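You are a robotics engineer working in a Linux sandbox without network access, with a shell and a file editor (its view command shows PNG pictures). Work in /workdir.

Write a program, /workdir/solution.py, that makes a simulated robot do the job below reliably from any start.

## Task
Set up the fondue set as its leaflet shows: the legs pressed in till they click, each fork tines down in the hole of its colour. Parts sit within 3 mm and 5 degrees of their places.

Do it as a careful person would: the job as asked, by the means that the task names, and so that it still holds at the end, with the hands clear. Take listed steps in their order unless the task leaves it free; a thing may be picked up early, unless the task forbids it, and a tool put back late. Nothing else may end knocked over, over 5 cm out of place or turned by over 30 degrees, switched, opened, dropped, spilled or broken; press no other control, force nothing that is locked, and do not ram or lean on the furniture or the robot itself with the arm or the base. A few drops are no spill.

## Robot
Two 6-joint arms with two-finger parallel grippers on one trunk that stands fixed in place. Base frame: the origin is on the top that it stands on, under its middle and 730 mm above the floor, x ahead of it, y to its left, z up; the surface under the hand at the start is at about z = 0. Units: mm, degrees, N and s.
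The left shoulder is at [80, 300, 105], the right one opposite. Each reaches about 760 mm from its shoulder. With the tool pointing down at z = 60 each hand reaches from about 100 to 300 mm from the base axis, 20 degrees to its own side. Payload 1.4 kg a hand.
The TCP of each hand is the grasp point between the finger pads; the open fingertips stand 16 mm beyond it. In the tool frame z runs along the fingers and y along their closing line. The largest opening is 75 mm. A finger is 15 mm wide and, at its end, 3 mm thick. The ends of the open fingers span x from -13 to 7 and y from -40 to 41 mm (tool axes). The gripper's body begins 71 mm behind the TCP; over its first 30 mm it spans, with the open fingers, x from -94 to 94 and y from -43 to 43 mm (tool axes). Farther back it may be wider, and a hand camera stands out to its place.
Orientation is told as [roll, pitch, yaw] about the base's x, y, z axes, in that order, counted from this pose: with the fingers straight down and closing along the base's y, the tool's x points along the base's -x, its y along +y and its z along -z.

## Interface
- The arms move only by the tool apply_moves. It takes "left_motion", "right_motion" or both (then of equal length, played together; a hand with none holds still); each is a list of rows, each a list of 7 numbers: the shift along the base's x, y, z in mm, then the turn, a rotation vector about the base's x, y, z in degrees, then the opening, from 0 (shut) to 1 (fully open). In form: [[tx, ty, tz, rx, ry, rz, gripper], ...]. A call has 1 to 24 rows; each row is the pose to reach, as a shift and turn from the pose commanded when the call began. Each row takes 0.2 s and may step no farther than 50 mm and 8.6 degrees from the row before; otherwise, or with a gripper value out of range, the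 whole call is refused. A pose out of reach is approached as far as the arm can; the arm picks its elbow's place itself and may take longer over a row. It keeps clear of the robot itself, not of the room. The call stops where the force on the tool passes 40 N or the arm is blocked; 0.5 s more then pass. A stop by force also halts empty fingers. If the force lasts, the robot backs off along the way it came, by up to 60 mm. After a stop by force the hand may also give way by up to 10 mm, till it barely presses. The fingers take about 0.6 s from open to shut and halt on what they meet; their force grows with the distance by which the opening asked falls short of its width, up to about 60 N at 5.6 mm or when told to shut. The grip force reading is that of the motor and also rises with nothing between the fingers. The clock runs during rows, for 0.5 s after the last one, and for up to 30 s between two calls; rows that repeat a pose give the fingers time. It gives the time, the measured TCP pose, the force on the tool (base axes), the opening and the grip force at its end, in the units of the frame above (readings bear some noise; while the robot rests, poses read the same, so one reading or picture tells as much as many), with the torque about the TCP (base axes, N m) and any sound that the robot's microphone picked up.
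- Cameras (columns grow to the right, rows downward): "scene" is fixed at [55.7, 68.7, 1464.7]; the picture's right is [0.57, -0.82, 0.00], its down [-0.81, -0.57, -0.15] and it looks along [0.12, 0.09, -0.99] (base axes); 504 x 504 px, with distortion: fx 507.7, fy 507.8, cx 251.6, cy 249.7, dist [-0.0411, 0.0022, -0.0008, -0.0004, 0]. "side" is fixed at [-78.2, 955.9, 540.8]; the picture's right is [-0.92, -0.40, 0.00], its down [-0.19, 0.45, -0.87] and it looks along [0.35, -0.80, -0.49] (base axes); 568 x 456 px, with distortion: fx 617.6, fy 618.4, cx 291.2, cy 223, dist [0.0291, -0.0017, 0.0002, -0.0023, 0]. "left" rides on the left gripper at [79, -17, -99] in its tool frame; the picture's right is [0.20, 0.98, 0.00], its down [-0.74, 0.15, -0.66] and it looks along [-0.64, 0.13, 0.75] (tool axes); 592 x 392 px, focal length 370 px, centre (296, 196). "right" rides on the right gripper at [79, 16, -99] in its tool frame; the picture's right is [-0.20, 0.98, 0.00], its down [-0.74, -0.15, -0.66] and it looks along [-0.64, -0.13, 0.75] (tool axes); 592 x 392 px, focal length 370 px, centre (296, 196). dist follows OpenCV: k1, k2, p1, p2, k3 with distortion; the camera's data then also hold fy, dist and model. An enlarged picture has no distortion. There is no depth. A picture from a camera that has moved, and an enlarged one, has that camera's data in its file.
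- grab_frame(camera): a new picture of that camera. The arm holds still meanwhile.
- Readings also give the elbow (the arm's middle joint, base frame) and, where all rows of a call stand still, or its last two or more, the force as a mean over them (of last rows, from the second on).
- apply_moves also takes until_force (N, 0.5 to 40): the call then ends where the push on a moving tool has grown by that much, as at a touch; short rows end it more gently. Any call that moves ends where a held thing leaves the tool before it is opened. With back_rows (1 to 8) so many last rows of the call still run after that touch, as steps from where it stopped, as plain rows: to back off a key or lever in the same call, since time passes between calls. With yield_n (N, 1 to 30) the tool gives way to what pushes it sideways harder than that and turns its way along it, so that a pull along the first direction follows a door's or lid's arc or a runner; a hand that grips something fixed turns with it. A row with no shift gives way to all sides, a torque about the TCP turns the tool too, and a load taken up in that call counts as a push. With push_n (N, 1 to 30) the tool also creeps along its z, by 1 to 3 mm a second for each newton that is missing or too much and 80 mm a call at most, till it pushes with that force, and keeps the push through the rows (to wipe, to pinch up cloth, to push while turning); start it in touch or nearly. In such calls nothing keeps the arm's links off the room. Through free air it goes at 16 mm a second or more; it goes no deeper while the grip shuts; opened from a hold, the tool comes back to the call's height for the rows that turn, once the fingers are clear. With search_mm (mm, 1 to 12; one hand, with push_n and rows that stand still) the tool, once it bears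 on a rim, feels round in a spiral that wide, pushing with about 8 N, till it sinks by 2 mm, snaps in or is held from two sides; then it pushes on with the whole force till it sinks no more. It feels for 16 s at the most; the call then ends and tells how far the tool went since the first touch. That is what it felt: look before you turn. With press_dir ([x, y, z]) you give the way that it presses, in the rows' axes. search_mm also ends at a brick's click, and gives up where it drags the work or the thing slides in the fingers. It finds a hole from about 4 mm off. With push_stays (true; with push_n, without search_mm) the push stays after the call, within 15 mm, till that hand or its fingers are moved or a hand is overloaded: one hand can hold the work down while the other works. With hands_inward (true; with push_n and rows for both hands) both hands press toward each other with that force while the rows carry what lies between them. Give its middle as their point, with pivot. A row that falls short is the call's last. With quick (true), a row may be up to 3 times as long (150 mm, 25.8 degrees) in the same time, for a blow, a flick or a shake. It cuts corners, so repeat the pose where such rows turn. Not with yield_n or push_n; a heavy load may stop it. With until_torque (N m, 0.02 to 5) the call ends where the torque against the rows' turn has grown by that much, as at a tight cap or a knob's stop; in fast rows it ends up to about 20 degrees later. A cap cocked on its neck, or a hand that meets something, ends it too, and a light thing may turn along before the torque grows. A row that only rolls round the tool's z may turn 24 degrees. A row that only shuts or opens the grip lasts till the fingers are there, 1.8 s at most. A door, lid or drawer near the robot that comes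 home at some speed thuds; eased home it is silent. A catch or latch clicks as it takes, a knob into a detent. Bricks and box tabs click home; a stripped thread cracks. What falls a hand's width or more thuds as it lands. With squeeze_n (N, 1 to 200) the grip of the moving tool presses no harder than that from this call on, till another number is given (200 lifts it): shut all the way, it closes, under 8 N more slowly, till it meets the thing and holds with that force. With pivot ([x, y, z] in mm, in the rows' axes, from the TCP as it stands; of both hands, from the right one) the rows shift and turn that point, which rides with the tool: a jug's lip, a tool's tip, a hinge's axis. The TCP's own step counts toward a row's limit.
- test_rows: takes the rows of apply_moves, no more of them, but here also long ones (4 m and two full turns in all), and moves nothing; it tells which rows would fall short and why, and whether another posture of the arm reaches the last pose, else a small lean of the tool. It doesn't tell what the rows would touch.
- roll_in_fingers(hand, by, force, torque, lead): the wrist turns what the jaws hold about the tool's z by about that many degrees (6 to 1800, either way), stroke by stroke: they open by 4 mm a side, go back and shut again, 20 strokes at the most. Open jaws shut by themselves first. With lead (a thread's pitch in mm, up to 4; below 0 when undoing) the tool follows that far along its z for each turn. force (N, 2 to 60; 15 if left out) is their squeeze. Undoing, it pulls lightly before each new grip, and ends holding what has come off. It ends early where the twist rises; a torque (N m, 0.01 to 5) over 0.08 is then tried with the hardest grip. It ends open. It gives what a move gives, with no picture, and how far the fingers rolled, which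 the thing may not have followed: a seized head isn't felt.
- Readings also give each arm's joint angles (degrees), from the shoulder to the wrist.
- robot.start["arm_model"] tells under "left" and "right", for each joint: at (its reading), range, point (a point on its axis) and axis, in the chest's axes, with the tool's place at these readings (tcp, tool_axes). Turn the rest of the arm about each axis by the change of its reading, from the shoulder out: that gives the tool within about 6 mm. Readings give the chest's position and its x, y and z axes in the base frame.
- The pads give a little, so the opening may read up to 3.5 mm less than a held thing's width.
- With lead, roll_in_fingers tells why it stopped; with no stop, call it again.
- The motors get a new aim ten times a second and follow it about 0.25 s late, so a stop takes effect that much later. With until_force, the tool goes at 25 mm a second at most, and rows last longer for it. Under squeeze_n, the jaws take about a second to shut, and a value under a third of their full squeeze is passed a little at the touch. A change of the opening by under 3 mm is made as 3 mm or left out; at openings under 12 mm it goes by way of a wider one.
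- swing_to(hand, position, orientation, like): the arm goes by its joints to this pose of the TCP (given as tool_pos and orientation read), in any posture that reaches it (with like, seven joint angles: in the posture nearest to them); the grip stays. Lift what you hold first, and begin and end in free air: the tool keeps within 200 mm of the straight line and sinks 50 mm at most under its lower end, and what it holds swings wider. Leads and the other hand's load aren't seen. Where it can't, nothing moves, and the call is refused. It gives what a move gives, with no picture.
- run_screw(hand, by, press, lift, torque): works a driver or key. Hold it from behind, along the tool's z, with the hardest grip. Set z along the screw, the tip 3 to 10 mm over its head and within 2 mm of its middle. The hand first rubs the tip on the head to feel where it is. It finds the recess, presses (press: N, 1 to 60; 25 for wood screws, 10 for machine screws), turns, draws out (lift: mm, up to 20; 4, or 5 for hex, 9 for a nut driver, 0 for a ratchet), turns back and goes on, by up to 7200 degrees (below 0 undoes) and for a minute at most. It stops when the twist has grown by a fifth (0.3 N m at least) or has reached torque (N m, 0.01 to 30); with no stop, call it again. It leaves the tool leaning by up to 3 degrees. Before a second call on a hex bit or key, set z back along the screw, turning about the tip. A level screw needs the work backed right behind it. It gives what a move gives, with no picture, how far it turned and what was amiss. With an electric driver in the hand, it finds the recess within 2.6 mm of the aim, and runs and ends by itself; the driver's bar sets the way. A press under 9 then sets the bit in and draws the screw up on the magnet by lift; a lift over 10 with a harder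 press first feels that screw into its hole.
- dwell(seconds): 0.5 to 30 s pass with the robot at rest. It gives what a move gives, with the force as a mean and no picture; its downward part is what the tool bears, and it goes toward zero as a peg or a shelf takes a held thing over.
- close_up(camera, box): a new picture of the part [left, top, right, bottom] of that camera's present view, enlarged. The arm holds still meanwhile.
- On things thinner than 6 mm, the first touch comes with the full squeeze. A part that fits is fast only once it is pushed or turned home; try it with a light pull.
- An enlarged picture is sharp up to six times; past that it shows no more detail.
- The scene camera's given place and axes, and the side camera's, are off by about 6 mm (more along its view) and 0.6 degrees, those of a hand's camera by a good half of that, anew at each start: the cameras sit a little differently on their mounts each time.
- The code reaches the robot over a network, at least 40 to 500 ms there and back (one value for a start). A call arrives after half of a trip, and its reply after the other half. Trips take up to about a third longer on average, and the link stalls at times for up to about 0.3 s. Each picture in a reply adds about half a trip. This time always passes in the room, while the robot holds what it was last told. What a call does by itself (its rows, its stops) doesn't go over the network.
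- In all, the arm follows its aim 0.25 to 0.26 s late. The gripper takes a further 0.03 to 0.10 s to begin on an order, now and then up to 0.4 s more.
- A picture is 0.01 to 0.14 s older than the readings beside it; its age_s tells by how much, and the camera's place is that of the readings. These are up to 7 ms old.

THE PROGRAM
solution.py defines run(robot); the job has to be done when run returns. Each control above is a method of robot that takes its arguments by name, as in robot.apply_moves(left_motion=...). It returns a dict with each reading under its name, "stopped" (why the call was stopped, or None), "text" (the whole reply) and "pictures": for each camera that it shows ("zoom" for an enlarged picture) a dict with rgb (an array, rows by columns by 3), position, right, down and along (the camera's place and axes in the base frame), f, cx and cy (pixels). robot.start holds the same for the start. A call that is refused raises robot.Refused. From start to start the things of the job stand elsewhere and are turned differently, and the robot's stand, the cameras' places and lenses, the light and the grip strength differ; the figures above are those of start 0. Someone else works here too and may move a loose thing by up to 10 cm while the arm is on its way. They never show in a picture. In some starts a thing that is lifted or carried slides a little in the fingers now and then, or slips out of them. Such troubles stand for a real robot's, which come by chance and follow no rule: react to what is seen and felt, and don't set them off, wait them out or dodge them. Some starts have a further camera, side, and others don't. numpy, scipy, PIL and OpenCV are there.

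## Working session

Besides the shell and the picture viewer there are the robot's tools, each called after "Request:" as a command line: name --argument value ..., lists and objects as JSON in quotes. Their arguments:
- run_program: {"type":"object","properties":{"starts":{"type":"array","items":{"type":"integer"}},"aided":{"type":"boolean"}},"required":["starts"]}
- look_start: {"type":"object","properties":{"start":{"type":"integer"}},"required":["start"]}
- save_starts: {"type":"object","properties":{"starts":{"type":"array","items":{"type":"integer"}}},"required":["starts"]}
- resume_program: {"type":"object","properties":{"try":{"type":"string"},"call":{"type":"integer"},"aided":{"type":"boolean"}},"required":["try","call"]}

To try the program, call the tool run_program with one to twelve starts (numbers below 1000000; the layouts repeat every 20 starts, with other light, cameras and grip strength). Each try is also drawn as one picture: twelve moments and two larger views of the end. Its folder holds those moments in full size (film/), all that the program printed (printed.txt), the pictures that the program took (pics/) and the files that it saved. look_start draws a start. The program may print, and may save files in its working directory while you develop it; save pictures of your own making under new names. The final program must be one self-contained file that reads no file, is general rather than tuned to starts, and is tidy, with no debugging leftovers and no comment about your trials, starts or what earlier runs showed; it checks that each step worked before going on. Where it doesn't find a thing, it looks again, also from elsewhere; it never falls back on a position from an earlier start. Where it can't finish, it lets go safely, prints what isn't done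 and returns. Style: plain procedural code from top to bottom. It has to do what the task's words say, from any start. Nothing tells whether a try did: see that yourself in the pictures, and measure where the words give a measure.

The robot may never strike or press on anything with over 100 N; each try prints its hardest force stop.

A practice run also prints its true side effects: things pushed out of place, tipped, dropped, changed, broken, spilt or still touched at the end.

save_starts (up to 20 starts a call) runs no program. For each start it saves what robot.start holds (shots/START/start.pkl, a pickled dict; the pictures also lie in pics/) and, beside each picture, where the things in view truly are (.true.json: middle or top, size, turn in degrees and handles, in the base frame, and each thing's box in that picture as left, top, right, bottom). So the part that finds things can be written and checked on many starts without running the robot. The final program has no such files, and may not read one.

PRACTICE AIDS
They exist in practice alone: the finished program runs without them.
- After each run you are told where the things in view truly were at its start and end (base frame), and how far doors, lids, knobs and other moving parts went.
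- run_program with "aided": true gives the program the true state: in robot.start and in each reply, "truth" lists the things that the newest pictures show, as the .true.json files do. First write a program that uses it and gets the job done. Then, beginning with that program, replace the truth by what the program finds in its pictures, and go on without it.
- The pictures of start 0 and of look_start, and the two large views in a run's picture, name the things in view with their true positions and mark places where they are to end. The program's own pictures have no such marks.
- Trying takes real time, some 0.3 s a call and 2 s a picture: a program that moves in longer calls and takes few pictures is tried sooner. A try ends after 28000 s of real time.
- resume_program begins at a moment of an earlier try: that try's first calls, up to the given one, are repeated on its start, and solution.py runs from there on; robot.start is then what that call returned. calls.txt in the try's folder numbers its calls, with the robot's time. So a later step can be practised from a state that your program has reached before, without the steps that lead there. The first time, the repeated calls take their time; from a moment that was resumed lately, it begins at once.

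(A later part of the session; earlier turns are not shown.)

```bash
cd /workdir && cat src/b_vision.py src/c_parts.py
```

```text
# ------------------------------------------------------------------ pictures

def make_view(picture, pose, fingers=()):
    """A picture with its camera's true pose; `fingers` are convex sets of points that hide a part of it."""
    view = {'rgb': cv2.GaussianBlur(picture['rgb'].astype(np.float32), (0, 0), 0.7), 'pose': pose, 'slopes': {},
            'f': np.array([picture['f'], picture.get('fy', picture['f'])]), 'solids': [],
            'centre': np.array([picture['cx'], picture['cy']]), 'dist': picture.get('dist'),
            'clear': np.zeros(picture['rgb'].shape[:2], np.uint8)}
    view['clear'][3:-3, 3:-3] = 1
    for points in fingers:
        local = carry(inverse(pose), points)
        pixels = np.clip(to_pixels(view, local[local[:, 2] > 5]), -20000, 20000)
        cv2.fillConvexPoly(view['clear'], cv2.convexHull(pixels.astype(np.int32)), 0)
    return view


def to_pixels(view, local):
    flat = local[..., :2] / np.maximum(local[..., 2:], 1)
    if view['dist'] is not None:
        k1, k2, p1, p2, k3 = view['dist']
        x, y, r2 = flat[..., 0], flat[..., 1], np.minimum((flat ** 2).sum(-1), 2)
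        flat = flat * (1 + k1 * r2 + k2 * r2 ** 2 + k3 * r2 ** 3)[..., None] + np.stack(
            [2 * p1 * x * y + p2 * (r2 + 2 * x * x), p1 * (r2 + 2 * y * y) + 2 * p2 * x * y], -1)
    return view['centre'] + view['f'] * flat


def project(view, points, pose=np.eye(4)):
    return to_pixels(view, carry(inverse(view['pose']) @ pose, points))


def pick_pixels(image, pixels):
    x = np.clip(np.rint(pixels[..., 0]), 0, image.shape[1] - 1).astype(int)
    y = np.clip(np.rint(pixels[..., 1]), 0, image.shape[0] - 1).astype(int)
    return image[y, x]


def pixels_per_mm(view, place):
    return view['f'][0] / max(length(place - view['pose'][:3, 3]), 1)


# An outline is a table with a row for each edge point: place, tangent, outward direction, and the
# colour by which its inside exceeds its outside (ANY: just some change of colour).
ANY, LIGHT, DARK = np.zeros(3), np.ones(3) / 3 ** 0.5, -np.ones(3) / 3 ** 0.5
BLUE, GREEN, YELLOW, RED = unit(np.array([[-1, -0.2, 0.7], [-1, 0.3, -0.3], [0.4, 0.3, -1], [0.3, -1, -0.7]]))


def round_edge(radius, z, tint, count=40, at=(0, 0), inward=False):
    out = circle(1, 0, count)
    return np.c_[out * radius + [*at, z], np.cross(UP, out), -out if inward else out, np.tile(tint, (count, 1))]


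def straight_edge(a, b, out, tint, count=12):
    a, b = np.array(a, float), np.array(b, float)
    return np.c_[np.linspace(a, b, count), np.tile([*unit(b - a), *out, *tint], (count, 1))]


def rounded_edge(a, b, out, radius, eye, tint, count):
    """One side of the silhouette of a rounded bar from a to b."""
    a, b = np.array(a, float), np.array(b, float)
    normal = unit(np.cross(b - a, eye - (a + b) / 2))
    normal *= np.sign(normal @ out)
    return straight_edge(a + normal * radius, b + normal * radius, normal, tint, count)


def half(edge, eye, near):
    """The part of a round edge that faces the eye, or that faces away."""
    facing = (edge[:, 6:9] * unit((eye - edge[:, :3]) * [1, 1, 0])).sum(1)
    return edge[facing > 0.1] if near else edge[facing < -0.1]


def can_edge(radius, low, high, eye, tint, counts=(40, 4), ends=(-1, 1)):
    """The silhouette of a cylinder round the z axis: its two sides and the arcs of its ends."""
    if length(eye[:2]) < radius * 1.5:
        return round_edge(radius, high if eye[2] > high else low, tint, counts[0])
    spread = np.degrees(np.arccos(radius / length(eye[:2])))
    rows = [straight_edge(out * radius + UP * (low + 2.5), out * radius + UP * (high - 2.5), out, tint, counts[1])
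            for out in about('z', heading(eye) + np.array([spread, -spread]))[:, :3, 0]]
    for end in ends:
        z = high if end > 0 else low
        rows.append(half(round_edge(radius, z, tint, counts[0]), eye, (eye[2] - z) * end < 0))
        rows[-1][:, 8] = end
    return np.vstack(rows)


def in_sight(solids, eyes, points, slack=-0.8):
    """Whether nothing solid lies between the points and the eyes."""
    rays = eyes - points
    steps = np.minimum(np.cumsum(np.linspace(1.5, 6, 70)), length(rays)[..., None] - 25)
    return gaps_to(solids, points[..., None, :] + unit(rays)[..., None, :] * steps[..., None], 10.0).min(-1) > slack


def visible_edges(view, thing, pose):
    eye = view['pose'][:3, 3]
    edges = thing['shape'](carry(inverse(pose), [eye])[0])
    return edges[in_sight(view['solids'] + put_at(pose, thing['solids']), eye, carry(pose, edges[:, :3]))]


def drawn(view, edges, poses):
    """An outline's pixels, tangents and outward normals in a view."""
    pixels = project(view, edges[:, :3], poses)
    along, out = (project(view, edges[:, :3] + 0.1 * edges[:, k:k + 3], poses) - pixels for k in (3, 6))
    along = unit(along)
    normals = along[..., ::-1] * [1, -1]
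    return pixels, along, normals * np.where((normals * out).sum(-1) < 0, -1, 1)[..., None]


def edge_slopes(view, blur):
    """The picture's edges, from -127 to 127; those that an earlier picture from the same place also shows count little."""
    if blur not in view['slopes']:
        soft = cv2.GaussianBlur(np.log(view['rgb'] + 25), (0, 0), blur)
        slopes = -np.stack(np.gradient(soft, axis=(1, 0)), -1) * (blur + 0.7)
        size = partial(np.linalg.norm, axis=(2, 3), keepdims=True)
        slopes /= size(slopes) + 0.035
        if 'earlier' in view:
            slopes *= np.clip(size(slopes - edge_slopes(view['earlier'], blur) / np.float32(127)) / (size(slopes) + 0.1) * 1.5, 0.4, 1)
        view['slopes'][blur] = np.int8(np.rint(slopes * 127))
    return view['slopes'][blur]


def best_match(view, edges, poses, step):
    """How well an outline matches the picture's edges (0 to 1) at each of some poses about `step` mm apart."""
    blur = max(round(1.2 * step * pixels_per_mm(view, poses[:, :3, 3].mean(0))) / 2, 0.5)
    plain, scores = length(edges[:, 9:]) == 0, []
    for part in np.array_split(poses, len(poses) // 1000 + 1):
        pixels, along, normals = drawn(view, edges, part)
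        slopes = pick_pixels(edge_slopes(view, blur), pixels) / 127
        across, lengthwise = (slopes[..., 0] * v[..., :1] + slopes[..., 1] * v[..., 1:] for v in (normals, along))
        fits = np.where(plain, length(across), (across * edges[:, 9:]).sum(-1) * 1.2) - length(lengthwise)
        seen = pick_pixels(view['clear'], pixels)
        scores.append(((np.maximum(fits, -0.2) * seen).sum(1), seen.sum(1)))
    sums, counts = np.concatenate(scores, 1)
    return sums / np.maximum(counts, max(0.8 * np.percentile(counts, 75), 20))


def search_pose(views, thing, guess, spread, axes):
    """The best matching pose within `spread` (mm and degrees in `axes`) of a guess, found from coarse to fine."""
    random, spread, rest = np.random.default_rng(0), np.array(spread, float), inverse(axes) @ guess
    step = max(spread[:3].max() / 5, 1.2)
    sixes = random.uniform(-1, 1, (2500, 6)) * spread
    sixes[0], pose = 0, guess
    for share in (0.3, 0.18, 0.1, 0.05, 0):
        poses = axes @ nudge(sixes) @ rest
        scores = np.mean([best_match(view, visible_edges(view, thing, pose), poses, step) for view in views], 0)
        best, pose = sixes[np.argsort(-scores)[:25]], poses[scores.argmax()]
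        sixes = np.clip(np.tile(best, (24, 1)) + random.normal(0, share, (600, 6)) * spread, -spread, spread)
        sixes[:25], step = best, max(step * 0.65, 0.7)
    return pose, scores.max()


def nearest_edges(view, edges, pixels, normals, reach):
    """For each outline point the offset to the best edge along its normal, and whether there is one."""
    steps = np.arange(-reach - 1.5, reach + 1.51, 0.5)
    spots = pixels[:, None] + normals[:, None] * steps[:, None]
    colours = np.stack([map_coordinates(view['rgb'][..., c], [spots[..., 1], spots[..., 0]], order=1, mode='nearest')
                        for c in range(3)], -1)
    change, tints = colours[:, :-2] - colours[:, 2:], edges[:, None, 9:]
    strength = np.where(length(tints) == 0, length(change), (change * tints).sum(-1))
    before, here, after, steps = strength[:, :-2], strength[:, 1:-1], strength[:, 2:], steps[2:-2]
    peaks = (here >= before) & (here > after) & (here > 4)
    best = np.argmax(peaks * np.sqrt(np.abs(here)) * np.exp(-(steps / reach) ** 2), 1)
    before, here, after, found = (v[np.arange(len(edges)), best] for v in (before, here, after, peaks))
    return steps[best] + 0.25 * np.clip((before - after) / (before - 2 * here + after - 1e-9), -1, 1), found


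def fit_outline(views, thing, guess, spread, reach=3.0, axes=None, start=None):
    """Fit a thing's outline to the edges in some views.

    `spread` is how far the pose may be from `guess` (mm and degrees in `axes`, else in its own), `reach`
    how far off the outline may be at `start` (mm). Returns the pose, the share of visible points that
    lie on an edge, and how well the pictures fix each of the six numbers, as an information matrix."""
    spread, axes = np.maximum(np.array(spread, float), 1e-3), guess if axes is None else axes
    rest = inverse(axes) @ guess
    six = np.zeros(6) if start is None else six_of(inverse(axes) @ start @ inverse(rest))
    trials = np.vstack([np.zeros(6), np.eye(6) * 0.02])
    outlines = [visible_edges(view, thing, axes @ nudge(six) @ rest) for view in views]
    for share in (1, 0.7, 0.5, 0.35, 0.25, 0.18, 0.1):
        rows, gaps, scales, visible, pose = [], [], [], 0, axes @ nudge(six) @ rest
        for view, edges in zip(views, outlines):
            pixels, _, normals = drawn(view, edges, pose)
            seen = pick_pixels(view['clear'], pixels) > 0
            edges, pixels, normals, visible = edges[seen], pixels[seen], normals[seen], visible + seen.sum()
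            scale = pixels_per_mm(view, pose[:3, 3])
            span = round(max(reach * share * scale, 1.5) * 2) / 2
            offsets, found = nearest_edges(view, edges, pixels, normals, span)
            moved = project(view, edges[found, :3], axes @ nudge(six + trials) @ rest)
            rows.append(((moved[1:] - moved[0]) * normals[found]).sum(-1).T / 0.02)
            gaps.append(offsets[found])
            scales.append(np.full(found.sum(), max(span / 4, 0.12 * scale)))
        scales = np.concatenate(scales)
        rows, gaps, step = np.vstack(rows) / scales[:, None], np.concatenate(gaps) / scales, np.zeros(6)
        for width in (3, 2, 1.5, 1, 1, 1):
            weights = 0.3 / (1 + ((gaps - rows @ step) / width) ** 2) ** 2
            information = rows.T @ (rows * weights[:, None])
            step = np.linalg.solve(information + np.diag(spread ** -2), rows.T @ (weights * gaps) - six / spread ** 2)
        six = six + step
    quality = (np.abs(gaps - rows @ step) < 1.7).sum() / max(visible, 25)
    pose = axes @ nudge(six) @ rest
    mark('fit', [(v.get('id'), drawn(v, e, pose)[0], pick_pixels(v['clear'], drawn(v, e, pose)[0]), drawn(v, e, guess)[0], getattr(thing['shape'], '__name__', 'fork_shape'), quality, v['pose'], pose) for v, e in zip(views, outlines)])  # dbg
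    return pose, quality, information


def outline_length(view, thing, pose):
    """A measure of how many pixels of a thing's outline lie on edges."""
    edges = visible_edges(view, thing, pose)
    pixels, _, normals = drawn(view, edges, pose)
    offsets, found = nearest_edges(view, edges, pixels, normals, 2)
    stretch = length(project(view, edges[:, :3] + edges[:, 3:6], pose) - pixels)
    return (stretch * found * pick_pixels(view['clear'], pixels) / (1 + offsets ** 2)).sum() + 1


def take_picture(robot, camera, box=None):
    if box is None:
        return robot.grab_frame(camera=camera)['pictures'][camera]
    return robot.close_up(camera=camera, box=[int(v) for v in box])['pictures']['zoom']


def zoom_box(robot, camera, pose, points):
    """The part of a camera's picture that holds these points, or None if that is nearly all of it."""
    picture = robot.start['pictures'][camera]
    size = np.array(picture['rgb'].shape[1::-1])
    pixels = np.clip(project(make_view(picture, pose), points), 0, size)
    share = max((np.ptp(pixels, axis=0) / size).max(), 1 / 6)
    if share > 0.85:
        return None
    corner = np.clip((pixels.min(0) + pixels.max(0) - share * size) / 2, 0, size * (1 - share))
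    return [*corner, *(corner + share * size)]


def hand_view(arm, points=None):
    """A picture from the hand's camera, enlarged round `points` if they are given."""
    robot, hand = arm['robot'], arm['hand']
    box = None if points is None else zoom_box(robot, hand, tool_now(arm) @ hand_camera(arm), points)
    picture = take_picture(robot, hand, box)
    arm['reading'] = read_camera(picture) @ inverse(arm['camera'])
    tool = tool_now(arm)
    view = make_view(picture, tool @ hand_camera(arm), [carry(tool, part) for part in hand_hulls(width_now(arm))])
    view['id'] = DEV['n']  # dbg
    return dict(view, hand=hand, tool=tool, angles=angles_now(arm))


# ------------------------------------------------------------------ the set's parts
# Each part's frame has its origin in the middle of its foot and z up, as it stands in the finished set.
# The base's frame has its origin on the table, under the middle of the burner's seat.

BOARD_TOP = 10.0
SOCKETS = circle(58, 41.3, 3)
HOLES = {'red': 54, 'yellow': 18, 'green': -18, 'blue': -54}
HOLE_ROW, BLOCK_TOP, HOLE_DEPTH, HOLE_PLAY = -117.0, 80.0, 48.0, 2.4
TINTS = {'red': RED, 'yellow': YELLOW, 'green': GREEN, 'blue': BLUE}
FINGERTIP = np.array([1.5, 0, 16])


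def solid(low, high, radius=0.0, half=(0, 0), at=(0, 0), hollow=-1e4, lean=0):
    """An upright cylinder, tube or box."""
    return frame([*at, 0], [0, lean, 0]), np.array(half, float), radius, hollow, low, high


def base_shape(eye):
    return np.vstack([round_edge(31.67, 34.4, LIGHT, 50)] + [round_edge(12.63, 41.3, LIGHT, 24, s[:2]) for s in SOCKETS]
                     + [round_edge(12.33, BLOCK_TOP, TINTS[c], 24, (x, HOLE_ROW)) for c, x in HOLES.items()])


def cup_shape(eye):
    rim = [half(round_edge(26, 27.5, LIGHT), eye, True), round_edge(23.5, 27.8, LIGHT, inward=True)]
    return np.vstack([can_edge(26, 1.2, 27.5, eye, ANY, (40, 6))] + (rim if angle(eye - UP * 28, UP) < 75 else []))


def tin_shape(eye):
    top = [round_edge(18.4, 30, BLUE)]
    return np.vstack([can_edge(21.2, 1.4, 29.6, eye, ANY, (40, 6))] + (top if angle(eye - UP * 30, UP) < 75 else []))


def lid_shape(eye):
    dots = [round_edge(3.4, 16.8, LIGHT, 8, spot[:2]) for spot in circle(20, 0, 8)]
    return np.vstack([can_edge(29.6, 0.8, 15.6, eye, ANY), round_edge(8.05, 28.3, LIGHT, 16), *dots])


def leg_shape(eye):
    return np.vstack([can_edge(7.95, 0, 81, eye, DARK, (20, 20)), can_edge(3.3, 82, 92.7, eye, DARK, (12, 3), [1])])


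def ring_shape(eye):
    return np.vstack([round_edge(54.1, 12, ANY, 60), round_edge(43.85, 12, ANY, 60), half(round_edge(54.1, 0, ANY, 40), eye, True)])


def pot_shape(eye):
    rim = round_edge(59.8, 62.3, RED, 80)
    handles = [rounded_edge([x * 10.7, y * 62, 51.4], [x * 10.7, y * 72.5, 51.4], [x, 0, 0], 5.75, eye, RED, 7)
               for x in (-1, 1) for y in (-1, 1)]
    handles += [rounded_edge([-10, y * 72.75, 51.4], [10, y * 72.75, 51.4], [0, y, 0], 5.75, eye, RED, 7) for y in (-1, 1)]
    return np.vstack([round_edge(55.1, 62.5, RED, 80, inward=True), half(rim[np.abs(rim[:, 0]) > 20], eye, False), *handles])


def fork_shape(eye, tint):
    """The sides of the shaft, and the sides and ends of the handle, whose edges are rounded by 3 mm."""
    corners, sight = grid([-2, 2], [-3.2, 3.2], [0]), unit(eye * [1, 1, 0])
    across, rows = np.cross(UP, sight), []
    for out in (across, -across):
        side = corners[np.argmax(corners @ out)] + out * 3
        rows += [straight_edge(side + UP * 118, side + UP * 173, out, tint, 16),
                 straight_edge(out * 2 + UP * 26, out * 2 + UP * 105, out, ANY, 12)]
    for z, out in ((114.7, -UP), (175, UP)):
        ray = unit(eye - UP * z)
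        end = UP * z - sight * (corners @ sight).max() * np.sign(ray @ out) + unit(out - ray * (ray @ out)) * 3
        rows.append(straight_edge(end - across * 2.5, end + across * 2.5, out, tint, 5))
    return np.vstack(rows)


def grasps(tip, pitches, yaws=(0,), cost=0.0):
    """Tool poses in a part's frame with the fingertips at `tip`, turned about its axis, each with a cost."""
    return [(about('z', yaw) @ frame(tip) @ tilt(0, pitch) @ frame(-FINGERTIP), cost + abs(pitch - pitches[0]) / 100)
            for yaw in yaws for pitch in pitches]


def side_grasps(height, beyond, pitches):
    """Grasps for a part that has fallen over, with the fingertips `beyond` its axis."""
    return [grasp for pitch in pitches for sign in (1, -1) for grasp in grasps([sign * beyond, 0, height], [sign * pitch], cost=1.5)]


ROUND, TWO_WAYS = about('z', np.arange(0, 360, 10)), about('z', [0, 180])
LEANS = (5, 10, 15, 20, 25, 30, 0, -5, -10, -15, -20)
# width: across the grip; opening: to get round it; rise: straight up from where it lies; entry: straight down into its place;
# middle: the height on its axis about which it is looked for; rests: the ways it can lie, as lean and the middle's height;
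# stand: how far its stand raises it; let_go: how far over its place it is let go; match: the least that shows it is there;
# within: how many mm and degrees it may be seen from its place; flip: where its foot is if a lying one is mistaken end for end.
KINDS = {
    'cup': dict(shape=cup_shape, solids=[solid(0, 28, 26, hollow=23.5), solid(0, 3.5, 25)], spins=ROUND,
                grasps=grasps([0, 0, 11], LEANS) + side_grasps(14, 6, (40, 50, 130, 140)),
                width=52, opening=70, rise=45, entry=8, middle=18, rests=[(0, 18), (90, 26), (180, 10)], match=0.45,
                flip=28),
    'tin': dict(shape=tin_shape, solids=[solid(0, 30, 21.2)], spins=ROUND,
                grasps=grasps([0, 0, 22], LEANS) + grasps([0, 0, 26.5], (0, 5), cost=1) + side_grasps(15, 6, (40, 50, 130, 140)),
                width=43, opening=60, rise=45, entry=20, middle=20, rests=[(0, 20), (90, 21.5), (180, 10)], let_go=3.5,
                match=0.5, flip=30),
    'lid': dict(shape=lid_shape, solids=[solid(0, 16, 29.6), solid(15, 29, 8)], spins=ROUND, grasps=grasps([0, 0, 19], LEANS),
                width=16, opening=34, rise=45, entry=14, middle=15, rests=[(0, 15)], yaws=(0, 15, 30), match=0.52),
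    'leg': dict(shape=leg_shape, solids=[solid(0, 81.5, 8), solid(81, 94, 3.3)], spins=ROUND,
                grasps=grasps([0, 0, 58], LEANS) + side_grasps(60, 4, (50, 60, 70, 90)),
                width=16, opening=34, rise=55, entry=14, middle=50, rests=[(0, 50), (90, 8)], stand=2, match=0.5, flip=94),
    'ring': dict(shape=ring_shape, solids=[solid(0, 12, 54, hollow=43)], spins=ROUND,
                 grasps=sum((grasps([0, y, 2 + pitch / 12], [pitch], cost=pitch / 150)
                             for y in (-48, 48) for pitch in range(10, 55, 5)), []),
                 width=12, opening=30, rise=45, entry=14, middle=12, rests=[(0, 12)], match=0.42),
    'pot': dict(shape=pot_shape, spins=TWO_WAYS,
                solids=[solid(8, 62, 59, hollow=54.5), solid(0, 10, 40), solid(7, 14, 55),
                        *(solid(47, 55, half=(15, 10), at=(0, y)) for y in (-68, 68))],
                grasps=sum((grasps([0, y, 38], (15, 20, 25, 30, 35, 10, 5, 0), (-90, -70, -55, -45, -35, 35, 45, 55, 70, 90))
                            for y in (-56, 56)), []),
                width=6, opening=26, rise=50, entry=12, middle=60, rests=[(0, 60)], yaws=range(0, 180, 10), match=0.42,
                within=(2.7, 3.5)),
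    **{f'{colour} fork': dict(
        shape=partial(fork_shape, tint=tint), solids=[solid(0, 112, 1.9), solid(112, 178, 3, half=(1.8, 3))], spins=TWO_WAYS,
        grasps=(grasps([7, 0, 140], (65, 70, 60, 55, 50, 75, 90)) + grasps([-7, 0, 144], (-90, -100, -110, -80), cost=0.2)
                + grasps([1, 0, 140], (65, 70, 60, 55, 75), cost=0.1) + grasps([-2, 0, 144], (-90, -100, -110), cost=0.2)),
        width=13, opening=28, rise=45, entry=49, middle=140, rests=[(90, 5)], stand=12, match=0.39,
        within=(4.5, 2.2), flip=290, step=2, hue=unit(tint - tint.mean()))
       for colour, tint in TINTS.items()}}

# The leaflet's steps in order: the part's kind and its place in the base's frame.
STEPS = {'cup': ('cup', [0, 0, 27.3]), 'tin': ('tin', [0, 0, 31.7]), 'lid': ('lid', [0, 0, 48.7]),
         **{f'leg {k + 1}': ('leg', [*SOCKETS[k, :2], 28]) for k in range(3)},
         'ring': ('ring', [0, 0, 110]), 'pot': ('pot', [0, 0, 115]),
         **{f'{colour} fork': (f'{colour} fork', [x, HOLE_ROW, BLOCK_TOP - HOLE_DEPTH]) for colour, x in HOLES.items()}}
PARTS = {name: dict(KINDS[kind], kind=kind.split()[-1], goal=frame(place)) for name, (kind, place) in STEPS.items()}

BASE = dict(shape=base_shape, middle=0, yaws=range(-60, 61, 5),
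            solids=[solid(0, 27, half=(80, 115), at=(4, -25)), solid(0, 34.4, 31.7),
                    solid(0, BLOCK_TOP, half=(72, 16), at=(0, HOLE_ROW)), *(solid(0, 41.3, 12.7, at=s[:2]) for s in SOCKETS)])
TABLE = solid(-50, 0, half=(2000, 2000))
BOARD_MIDDLE, BOARD_HALF = np.array([-60, -25]), np.array([163, 330])
# Round the base: its work board, the leaflet that leans behind it, room for other things beside and behind them,
# and the unknown beyond the table.
SURROUNDINGS = [solid(-50, BOARD_TOP, half=BOARD_HALF, at=BOARD_MIDDLE),
                solid(-20, 345, half=(40, 235), at=(165, -35), lean=36), solid(0, 190, half=(150, 900), at=(320, 0)),
                solid(0, 115, half=(250, 200), at=(0, 565)), solid(0, 115, half=(250, 200), at=(0, -600)),
                solid(0, 2000, half=(500, 500), at=(440, -1240)), solid(0, 2000, half=(500, 2000), at=(830, 0))]
```

```bash
cd /workdir && cat src/d_plan.py src/e_look.py
```

```text
# ------------------------------------------------------------------ keeping clear

# A finger's cross-sections: tool z, least and greatest tool x, thickness.
FINGER = np.array([[-70, -94, 8, 27], [-55, -94, 8, 27], [-30, -35, 8, 17], [0, -13, 7, 6.5], [16, -4, 7, 3]])


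def hand_hulls(width):
    """The fingers and the gripper's plate as convex sets of points in the tool's frame, a little enlarged."""
    finger = np.vstack([grid([low - 1, high + 1], [width / 2 - 0.7, width / 2 + thick + 1], [z + 0.7])
                        for z, low, high, thick in FINGER[1:]])
    return [finger, finger * [1, -1, 1], grid([-94, 22], [-70, 70], [-70, -80])]


def hand_balls(arm, opening):
    """The hand as balls in the tool's frame: x, y, z, radius."""
    balls = []
    for z in (16, 8, 0, -10, -20, -30, -42, -55, -70):
        low, high, thick = (np.interp(z, FINGER[:, 0], FINGER[:, k]) for k in (1, 2, 3))
        sides = np.outer([-1, 1], [opening / 2, opening / 2 + thick]).ravel()
        balls.append(grid(np.linspace(low, high, int((high - low) / 18) + 2), sides, [z], [0]))
    lens = arm['camera'][:3, 3]
    return np.vstack([*balls, grid([-84, -50, -20, 10], [-33, 0, 33], [-80], [11]), grid([-44], [0], [-105, -135], [35]),
                      np.linspace([*lens + [7, 0, -8], 18], [0, 0, -135, 10], 5)])


def put_at(pose, solids):
    return [(pose @ own, *rest) for own, *rest in solids]


def surface_points(solids):
    points = []
    for pose, size, radius, _, low, high in solids:
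        outline = grid(*np.outer(size + radius, [-1, 1]), [0]) if size.any() else circle(radius, 0, int(radius / 5) + 3)
        points += [carry(pose, outline + UP * z) for z in np.linspace(low, high, int((high - low) / 30) + 2)]
    return np.vstack(points)


def gaps_to(solids, points, far=110.0):
    """The distance of each point from the nearest solid, up to `far`."""
    flat = points.reshape(-1, 3).astype(np.float32)
    least = np.full(len(flat), far, np.float32)
    for pose, size, radius, hollow, low, high in solids:
        x, y, z = np.float32(pose[:3, :3].T) @ (flat - np.float32(pose[:3, 3])).T
        x, y, up = np.abs(x) - size[0], np.abs(y) - size[1], np.maximum(z - high, low - z)
        near = np.flatnonzero((np.maximum(x, y) < least + radius) & (up < least))
        x, y, up = x[near], y[near], up[near]
        out = np.hypot(np.maximum(x, 0), np.maximum(y, 0)) + np.minimum(np.maximum(x, y), 0)
        side = np.maximum(out - radius, hollow - out)
        least[near] = np.minimum(least[near], np.where(np.minimum(side, up) > 0, np.hypot(side, up), np.maximum(side, up)))
    return least.reshape(points.shape[:-1])


def rod(a, b, radius):
    return swung(frame(a), 2, b - a), np.zeros(2), radius, -1e4, -radius / 2, length(b - a) + radius / 2


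def arm_solids(arm):
    """The whole arm where it stands now."""
    tool, joints = tool_now(arm), carry(mount(arm, arm['fit']), link_points(arm, angles_now(arm)))
    hand = [solid(-170, -70, 40, at=(-44, 0)), solid(-90, -30, half=(57, width_now(arm) / 2 + 28), at=(-37, 0)),
            solid(-30, 16, half=(22, width_now(arm) / 2 + 15), at=(-13, 0)),
            solid(-140, -88, half=(55, 18), at=(50, arm['camera'][1, 3]))]
    return [rod(a, b, 42) for a, b in zip(joints, joints[1:])] + put_at(tool, hand)


def grown(solids, margin):
    return [(pose, size, radius + margin, hollow, low - margin, high + margin) for pose, size, radius, hollow, low, high in solids]


def load_solids(arm, without=None):
    return [] if arm['holds'] in (None, without) else put_at(tool_now(arm) @ arm['held'], PARTS[arm['holds']]['solids'])


def set_solids(job, without=None):
    """The base and the parts, as far as it is known where they are."""
    solids = put_at(job['base'], BASE['solids']) + job['stands']
    for name, pose in job['things'].items():
        solids += [] if name == without else put_at(pose, PARTS[name]['solids'])
    return solids


def obstacles(job, arm, without=None):
    """Everything that this arm has to keep clear of."""
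    solids = [TABLE, solid(0, 75, 48), solid(0, 900, 28)]
    for other in job['arms']:
        solids += put_at(mount(other, other['fit']) @ frame(other['foot']), [solid(0, 135, 42), solid(0, 6, half=(36, 100))])
        solids += [] if other is arm else grown(arm_solids(other), 22) + load_solids(other, without)
    return solids + put_at(job['board'], SURROUNDINGS) + set_solids(job, without)


def arm_gaps(arm, q, solids, balls):
    """For motor angles q: the gaps between the solids or the upper arm and each of the hand's balls, then the links'."""
    joints = carry(mount(arm, arm['fit']), link_points(arm, q))
    hand = carry(true_tool(arm, q), balls[:, :3])
    links = np.einsum('pj,njk->npk', [[0, 1, 0, 0], [0, .7, .3, 0], [0, .35, .65, 0], [0, 0, 1, 0], [0, 0, 0, 1]], joints)
    upper, rest = joints[:, 1:2] - joints[:, :1], hand - joints[:, :1]
    share = np.clip((rest * upper).sum(-1) / (upper ** 2).sum(-1), 0, 1)
    own = length(rest - share[..., None] * upper) - 38
    return np.c_[np.minimum(gaps_to(solids, hand), own) - balls[:, 3], gaps_to(solids, links) - 42]


def merit(arm, tools, solids, opening, rise):
    """How well the hand can stand at each pose and up to `rise` above it: about 1 is good, under 0 impossible."""
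    shape, tools = tools.shape[:-2], tools.reshape(-1, 4, 4)
    q = np.stack([motor_angles(arm, raised(tools, height)) for height in (0, rise / 3, rise)])
    value = np.minimum((joint_room(arm, q).min(0) - 1) / 5, 1)
    balls, able = hand_balls(arm, opening), np.flatnonzero(value > 0)
    wanted = np.r_[np.minimum(1.5 + length(balls[:, :3] - FINGERTIP - balls[:, :3] * [0, 1, 0]) / 10, 10), [15] * 5]
    for level in q:
        if len(able):
            room = (arm_gaps(arm, level[able], solids, balls) / wanted).min(1)
            value[able] = np.minimum(value[able], (room - 0.25) / 0.75)
            able = able[value[able] > 0]
    awkward = (np.abs(q[0, :, 5]) / 400 + np.abs(q[0, :, 4] - 90) / 400)
    return np.where(value > 0, value * (1 - awkward), -1).reshape(shape)


def route(job, arm, goal):
    """Motor angles, closely spaced, along the clearest of some ways from the present command to `goal`."""
    start, solids = backward(arm, arm['command']), obstacles(job, arm)
    balls = hand_balls(arm, max(arm['opening'], width_now(arm) * bool(arm['holds'])))
    balls = balls[(balls[:, 3] > 0) | (np.arange(len(balls)) % 3 == 0) | (balls[:, 2] > 10)]
    if arm['holds']:
        load = carry(arm['held'], surface_points(PARTS[arm['holds']]['solids']))
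        balls = np.vstack([balls, np.c_[load, np.zeros(len(load))]])
    ends = arm_gaps(arm, np.array([start, goal]), solids, balls).min(1)
    best = None
    for up, inward, early in [(0, 0, 0.3), *grid([40, 80, 130, 200], [0, 70, -50], [0.15, 0])]:
        tools = forward(arm, np.array([start + (goal - start) * early, goal - (goal - start) * early]))
        shifts = UP * up - inward * unit((tools[:, :3, 3] - arm['foot']) * [1, 1, 0])
        corners = backward(arm, frame(shifts) @ tools)
        if corners[:, 2].min() < arm['limits'][2, 0]:
            continue
        corners = np.vstack([start, np.clip(corners, arm['limits'][:, 0] + 1, arm['limits'][:, 1] - 1), goal])
        dense = np.vstack([np.linspace(a, b, count, endpoint=False)
                           for a, b, count in zip(corners, corners[1:], (9, 24, 9))] + [goal])
        way = np.r_[0, np.cumsum(length(np.diff(forward(arm, dense)[:, :3, 3], axis=0)))]
        gaps = arm_gaps(arm, dense, solids, balls).min(1)
        wanted = np.minimum(np.minimum(ends[0] + way / 3, ends[1] + (way[-1] - way) / 3), 28)
        short = max((wanted - gaps).max(), 0)
        cost = way[-1] + 25 * short + 1e4 * (gaps < np.minimum(wanted - 2, 6)).any()
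        if best is None or cost < best[0]:
            best = cost, dense
        if short < 3 and cost == best[0]:
            break
    note('route', best and best[0], 'ends', ends, 'tried', up, inward, early)  # dbg
    if best is None or best[0] > 1e4:
        raise Failed('there is no free way for the arm')
    return best[1]


def travel(job, arm, tool, speed=35.0):
    goal = motor_angles(arm, tool)
    if joint_room(arm, goal) < 0:
        raise Failed('a pose is out of reach')
    play(arm, paced(arm, route(job, arm, goal), speed))
    rebase(arm)


def folded(arm, swing):
    """Motor angles of the arm drawn in, and swung by so many degrees to its own side."""
    return np.array([swing * np.sign(arm['foot'][1]) * arm['sign'], -15, 97, 84, 90, 0])


def park(job, arm, swing):
    if np.abs(angles_now(arm) - folded(arm, swing)).max() > 3:
        play(arm, paced(arm, route(job, arm, folded(arm, swing)), 45))


def grasp_merits(job, name, pose, placing):
    """Tool poses and their merits, by spin and grasp, for taking the part at `pose` or for leaving it there."""
    arm, part = job['arms'][0], PARTS[name]
    tools = pose @ part['spins'][:, None] @ np.array([tool for tool, _ in part['grasps']])
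    solids = obstacles(job, arm, name)
    if placing:
        return tools, merit(arm, tools, solids, part['width'] + 8, part['entry'] + 20)
    return tools, merit(arm, tools, solids + put_at(pose, part['solids']), part['opening'], part['rise'])


# ------------------------------------------------------------------ looking with the hands

def viewpoints(job, arm, target, distances, room):
    """Reachable tool poses, `room` clear of everything, that point the camera at `target`; with motor angles and eyes."""
    yaw, pitch, roll, distance = grid(range(-165, 181, 15), (-10, 0, 8, 16, 26, 38, 52, 66), (-25, 0, 25), distances).T
    turns = about('z', heading(target - arm['foot'])) @ about('y', -pitch) @ about('x', roll) @ tilt(yaw)
    cameras = turns @ hand_camera(arm)
    eyes = target - cameras[:, :3, :3] @ unit(np.array([0, -0.22, 1])) * distance[:, None]
    tools = frame(eyes - cameras[:, :3, 3]) @ turns
    q = motor_angles(arm, tools)
    able = np.flatnonzero((joint_room(arm, q) > 4) & (eyes[:, 2] > target[2] + 0.3 * distance))
    gaps = arm_gaps(arm, q[able], obstacles(job, arm), hand_balls(arm, arm['opening'])).min(1)
    able = able[gaps > np.clip(np.sort(gaps)[-20:].min(initial=room), room / 2, room)]
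    if not len(able):
        raise Failed('there is no place to look from')
    return tools[able], q[able], eyes[able]


def two_viewpoints(job, arm, target, distances, name, *wanted):
    """Two tool poses, on well different sides of a part, from which the camera sees most of each `wanted` set of points."""
    tools, q, eyes = viewpoints(job, arm, target, distances, 24)
    own = make_view(arm['robot'].start['pictures'][arm['hand']], hand_camera(arm), hand_hulls(arm['opening']))
    solids = behind(job, {'hand': arm['hand']}, name)['solids']
    shares = [(in_sight(solids, eyes[:, None], points) * pick_pixels(own['clear'], project(own, points, inverse(tools)))).mean(1)
              for points in wanted]
    seen = np.mean(shares, 0) - 3 * np.maximum(0.4 - np.min(shares, 0), 0)
    rays, way = eyes - target, np.abs(q - angles_now(arm)).max(1)
    cost = length(rays) / 100 + np.abs(angle(rays, UP) - 40) / 25 + np.abs(q[:, 4] - 90) / 60 + np.abs(q[:, 5]) / 150 - 8 * seen
    sides = unit(rays[:, :2])
    pairs = (cost + way / 150)[:, None] + cost + 8 * (sides @ sides.T) ** 2 + np.abs(q[:, None] - q).max(-1) / 150
    note('viewpoints', arm['hand'], len(q), pairs.min(), seen[list(np.unravel_index(pairs.argmin(), pairs.shape))])  # dbg
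    return tools[list(np.unravel_index(pairs.argmin(), pairs.shape))]


def outline_points(thing, pose, count):
    """Some points spread over a thing's outline."""
    edges = thing['shape'](np.array([-200.0, 0, 400]))
    return carry(pose, edges[np.linspace(0, len(edges) - 1, count).astype(int), :3])


def behind(job, view, without=None):
    """The view with what may hide the part `without`, or else the base."""
    solids = set_solids(job, without)[0 if without else len(BASE['solids']):]
    for arm in job['arms']:
        solids += load_solids(arm, without)
        solids += [] if arm['hand'] == view['hand'] else arm_solids(arm)
    return dict(view, solids=solids)


def base_in(job, view, doubt):
    """The base's pose as it appears in a view whose direction may be off by `doubt` degrees."""
    view, step = behind(job, view), 0.6 if doubt > 3 else 0.3
    turns = np.arange(-doubt, doubt + 0.01, step)
    turns = frame(turn=grid(turns, turns, np.arange(-(doubt // 2), doubt // 2 + 1) * 1.5))
    poses = view['pose'] @ turns @ inverse(view['pose']) @ job['base']
    pose = poses[best_match(view, visible_edges(view, BASE, job['base'])[::2], poses, step * 4).argmax()]
    for reach in (min(doubt, 5), 1.5):
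        pose, quality, information = fit_outline([view], BASE, pose, [doubt] * 3 + [doubt / 2.5] * 3, reach)
    return pose, quality, information


def calibrate(job, arm, count):
    """Look at the base from several sides and fit the arm's model to what the camera sees."""
    floor = np.diag([0.4, 0.4, 0.3, 0.1, 0.1, 0.1]) ** 2
    target, sights, tried = carry(job['base'], [[0, -40, 45]])[0], [], []

    def misses(fit, usual=1e6):
        """What the model leaves unexplained; a sight that misses by far more than `usual` counts less."""
        rows = np.array([weight @ six_of(inverse(job['base']) @ true_tool(arm, q, fit) @ hand_camera(arm, fit) @ seen)
                         for q, seen, weight in sights])
        return np.r_[(rows * (1 + (length(rows)[:, None] / usual) ** 2) ** -0.42).ravel(), fit / FIT_SPREAD]

    while len(sights) < count and len(tried) < count + 4:
        tools, q, eyes = viewpoints(job, arm, target, (200, 250, 310), 55 if len(sights) < 2 else 28)
        value = -np.abs(angle(eyes - target, UP) - 25) * 1.2 - np.abs(length(eyes - target) - 230) / 4
        value -= 3 * np.maximum(np.abs(q[:, 4] - 90) - 45, 0)
        if tried:
            value += length((q[:, None] - tried) * [2, 1, 1, 1, 1.2, 0.5]).min(1) - np.abs(q - tried[-1]).max(1) / 8
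        else:
            value -= np.abs(q[:, 5]) + np.abs(q[:, 4] - 90)
        travel(job, arm, tools[value.argmax()])
        view = hand_view(arm)
        tried.append(view['angles'])
        pose, quality, information = base_in(job, view, 12 if len(sights) < 2 else 8 if len(sights) < 4 else 3)
        note('calibrate', arm['hand'], view['angles'].round(), quality, six_of(inverse(job['base']) @ pose))  # dbg
        if quality > 0.7:
            weight = np.linalg.cholesky(np.linalg.inv(np.linalg.inv(information + np.eye(6) * 0.01) + floor)).T
            sights.append((view['angles'], inverse(view['pose']) @ pose, weight))
            arm['fit'] = least_squares(misses, arm['fit']).x
    if len(sights) > 4:
        arm['fit'] = least_squares(partial(misses, usual=5), arm['fit']).x
    if len(sights) < count / 2:
        raise Failed(f"the {arm['hand']} hand's camera can't make out the base")
    note('fit', arm['fit'], length(misses(arm['fit'])[:-18].reshape(-1, 6)))  # dbg
    mark('arm', {k: v for k, v in arm.items() if k not in ('robot', 'reply')})  # dbg


def anchored(job, view, doubt):
    """The view with its camera's pose corrected by the base, or None if it doesn't show the base where that is held to be."""
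    if doubt > 1:
        pose, quality, _ = base_in(job, view, doubt)
    else:
        pose, quality, _ = fit_outline([behind(job, view)], BASE, job['base'], [1.2, 1.2, 0.7, 0.2, 0.2, 0.2], 3)
    note('base', quality, six_of(inverse(job['base']) @ pose))  # dbg
    return dict(view, pose=job['base'] @ inverse(pose) @ view['pose']) if quality > 0.6 else None


def middle_of(name, pose):
    return carry(pose, [[0, 0, PARTS[name]['middle']]])[0]


def goal_of(job, name):
    return job['base'] @ PARTS[name]['goal']


def part_in(job, views, name, guess, spread, axes=None, share=1.0):
    """A part's pose in some views, or None if they don't show it within `spread` of `guess`."""
    views, part = [behind(job, view, name) for view in views], PARTS[name]
    axes = frame(middle_of(name, guess)) if axes is None else axes
    pose, match = search_pose(views, part, guess, spread, axes)
    pose, quality, _ = fit_outline(views, part, guess, np.array(spread) / 2, 1.5, axes, pose)
    if name == 'pot' and len(views) > 1:  # only its small handles tell how it is turned
        upright = frame(middle_of(name, pose))
        start, match = search_pose(views, part, pose, [2, 2, 2, 1, 1, 12], upright)
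        pose, quality, _ = fit_outline(views, part, pose, [1, 1, 1, 0.5, 0.5, 6], 1.5, upright, start)
    note('part', name, len(views), match, quality, six_of(inverse(axes) @ pose @ inverse(guess) @ axes), pose[:3, 3])  # dbg
    return pose if match > part['match'] * share else None


def evidence(job, views, name, pose):
    """How strongly the views speak for a pose: its match, weighed by how much of the outline they show."""
    outlines = [visible_edges(behind(job, view, name), PARTS[name], pose) for view in views]
    counts = [int(pick_pixels(view['clear'], project(view, edges[:, :3], pose)).sum()) for view, edges in zip(views, outlines)]
    matches = [best_match(view, edges, pose[None], 0.7)[0] for view, edges in zip(views, outlines)]
    note('evidence', name, np.array(matches), counts)  # dbg
    return np.dot(matches, counts) / (sum(counts) + 1) ** 0.5


def near_goal(job, name, pose):
    return length((pose - goal_of(job, name))[:3, 3]) < 20


def could_lie(job, name, pose):
    """Whether a loose part could lie like this: on something, and not sunk into anything."""
    under = [TABLE, *put_at(job['board'], SURROUNDINGS[:1]), *set_solids(dict(job, stands=[]), name)]
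    gaps = gaps_to(under, carry(pose, surface_points(PARTS[name]['solids'])))
    return -8 < gaps.min() < 9 + PARTS[name].get('stand', 0) and gaps_to(under[2:], middle_of(name, pose)[None])[0] > 4


def views_of_loose(job, name, pose):
    """Two views of a part that lies about, from the working hand."""
    arm, views = job['arms'][0], []
    distances = (230, 270, 320) if PARTS[name]['kind'] in ('pot', 'ring', 'fork') else (170, 210, 270)
    park(job, job['arms'][1], 0)
    for tool in two_viewpoints(job, arm, middle_of(name, pose), distances, name, outline_points(PARTS[name], pose, 15)):
        travel(job, arm, tool)
        views.append(hand_view(arm))
    return views


def set_viewpoints(job, arm, name, pose):
    """Two tool poses that show a part at or over its place together with the base, and the points to enlarge."""
    target, marks, shown = pose[:3, 3] + UP * 15, outline_points(BASE, job['base'], 13), None
    if PARTS[name]['kind'] == 'fork':
        marks = carry(job['base'], grid(np.linspace(-68, 68, 6), [HOLE_ROW - 13, HOLE_ROW + 13], [BLOCK_TOP]))
        target[2], shown = BLOCK_TOP + 35, [*marks, *(circle(20, BLOCK_TOP + 135, 4) + target * [1, 1, 0])]
    return two_viewpoints(job, arm, target, (180, 220, 270, 330, 400), name, outline_points(PARTS[name], pose, 13), marks), shown


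def views_in_set(job, arm, name, pose):
    """Two views of a part at or over its place, corrected by the base where they show it."""
    (tools, shown), views = set_viewpoints(job, arm, name, pose), []
    for tool in tools:
        travel(job, arm, tool)
        views.append(hand_view(arm, shown))
    park(job, job['arms'][1], 0)
    return [view for view in (anchored(job, view, 2) for view in views) if view] or [dict(view, adrift=True) for view in views]


def inspect(job, name):
    """Look at a part from two sides and note its pose, or forget it if it isn't there. Returns whether it is."""
    (arm, helper), kind, guess = job['arms'], PARTS[name]['kind'], job['things'][name]
    if not near_goal(job, name, guess):
        views = views_of_loose(job, name, guess)
    elif kind == 'fork':
        views = views_in_set(job, helper, name, guess)
    else:
        park(job, helper, 0)
        views = views_in_set(job, arm, name, guess)
    lean = {'cup': 18, 'tin': 18, 'lid': 18, 'fork': 8}.get(kind, 6)
    turn = {'lid': 23, 'pot': 8}.get(kind, 8 * (abs(guess[2, 2]) < 0.7))
    starts = [guess]
    if 'flip' in PARTS[name] and guess[2, 2] < 0.7:
        starts.append(guess @ frame(UP * PARTS[name]['flip']) @ about('x', 180))
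    del job['things'][name]
    for spread, share in (([12, 12, 10, lean, lean, turn], 1), ([22, 22, 18, 22, 22, turn * 2], 1.1)):
        poses = [part_in(job, views, name, start, spread, share=share) for start in starts]
        poses = [pose for pose in poses if pose is not None and (near_goal(job, name, pose) or could_lie(job, name, pose))]
        if poses:
            job['things'][name] = max(poses, key=partial(evidence, job, views, name))
            break
    pose = job['things'].get(name)  # dbg
    mark('inspect', (name, [(v['id'], v['pose'], v['tool']) for v in views], guess, pose))  # dbg
    return name in job['things']


def check_grip(job, arm, fresh=False):
    """Look where a freshly taken part sits in the fingers, or whether it has slid since. Returns the view."""
    name, view = arm['holds'], hand_view(arm)
    part, tool, views = PARTS[name], view['tool'], [behind(job, view, name)]
    guess = tool @ arm['held']
    near, _, _ = fit_outline(views, part, guess, [2.5, 0.4, 2.5, 0.7, 1, 0.7], 2.5, tool)
    start, match = search_pose(views, part, guess, [9, 0.7, 12, 2, 14, 2], tool)
    far, _, _ = fit_outline(views, part, guess, [5, 0.5, 6, 1.2, 7, 1.2], 1.5, tool, start)
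    gain = outline_length(views[0], part, far) / outline_length(views[0], part, near)
    moved = length((near - guess)[:3, 3])
    note('held', name, 'near', six_of(inverse(tool) @ near @ inverse(arm['held'])), 'gain', gain, match, six_of(inverse(tool) @ far @ inverse(arm['held'])))  # dbg
    if gain > 1.12 and length((far - near)[:3, 3]) > 1.5:
        arm.update(held=inverse(tool) @ far, seen=inverse(tool) @ far, slid=True)
    elif fresh or moved > 2 and outline_length(views[0], part, near) > 1.12 * outline_length(views[0], part, guess):
        arm.update(held=inverse(tool) @ near, seen=inverse(tool) @ near, slid=not fresh)
    return view


def watch_grip(job):
    """Look with the other hand, from two sides, how the held part stands to the base. Returns whether that worked."""
    arm, helper = job['arms']
    name, believed = arm['holds'], tool_now(arm) @ arm['held']
    try:
        views = views_in_set(job, helper, name, believed)
    except Failed:
        park(job, helper, 0)
        return False
    spread = [8, 3, 2 if PARTS[name]['kind'] == 'leg' else 8, 2, 9, 2]
    pose = None if 'adrift' in views[0] else part_in(job, views, name, believed, spread, tool_now(arm), 0.75)
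    if pose is not None:
        arm['held'] = inverse(tool_now(arm)) @ pose
    return pose is not None
```

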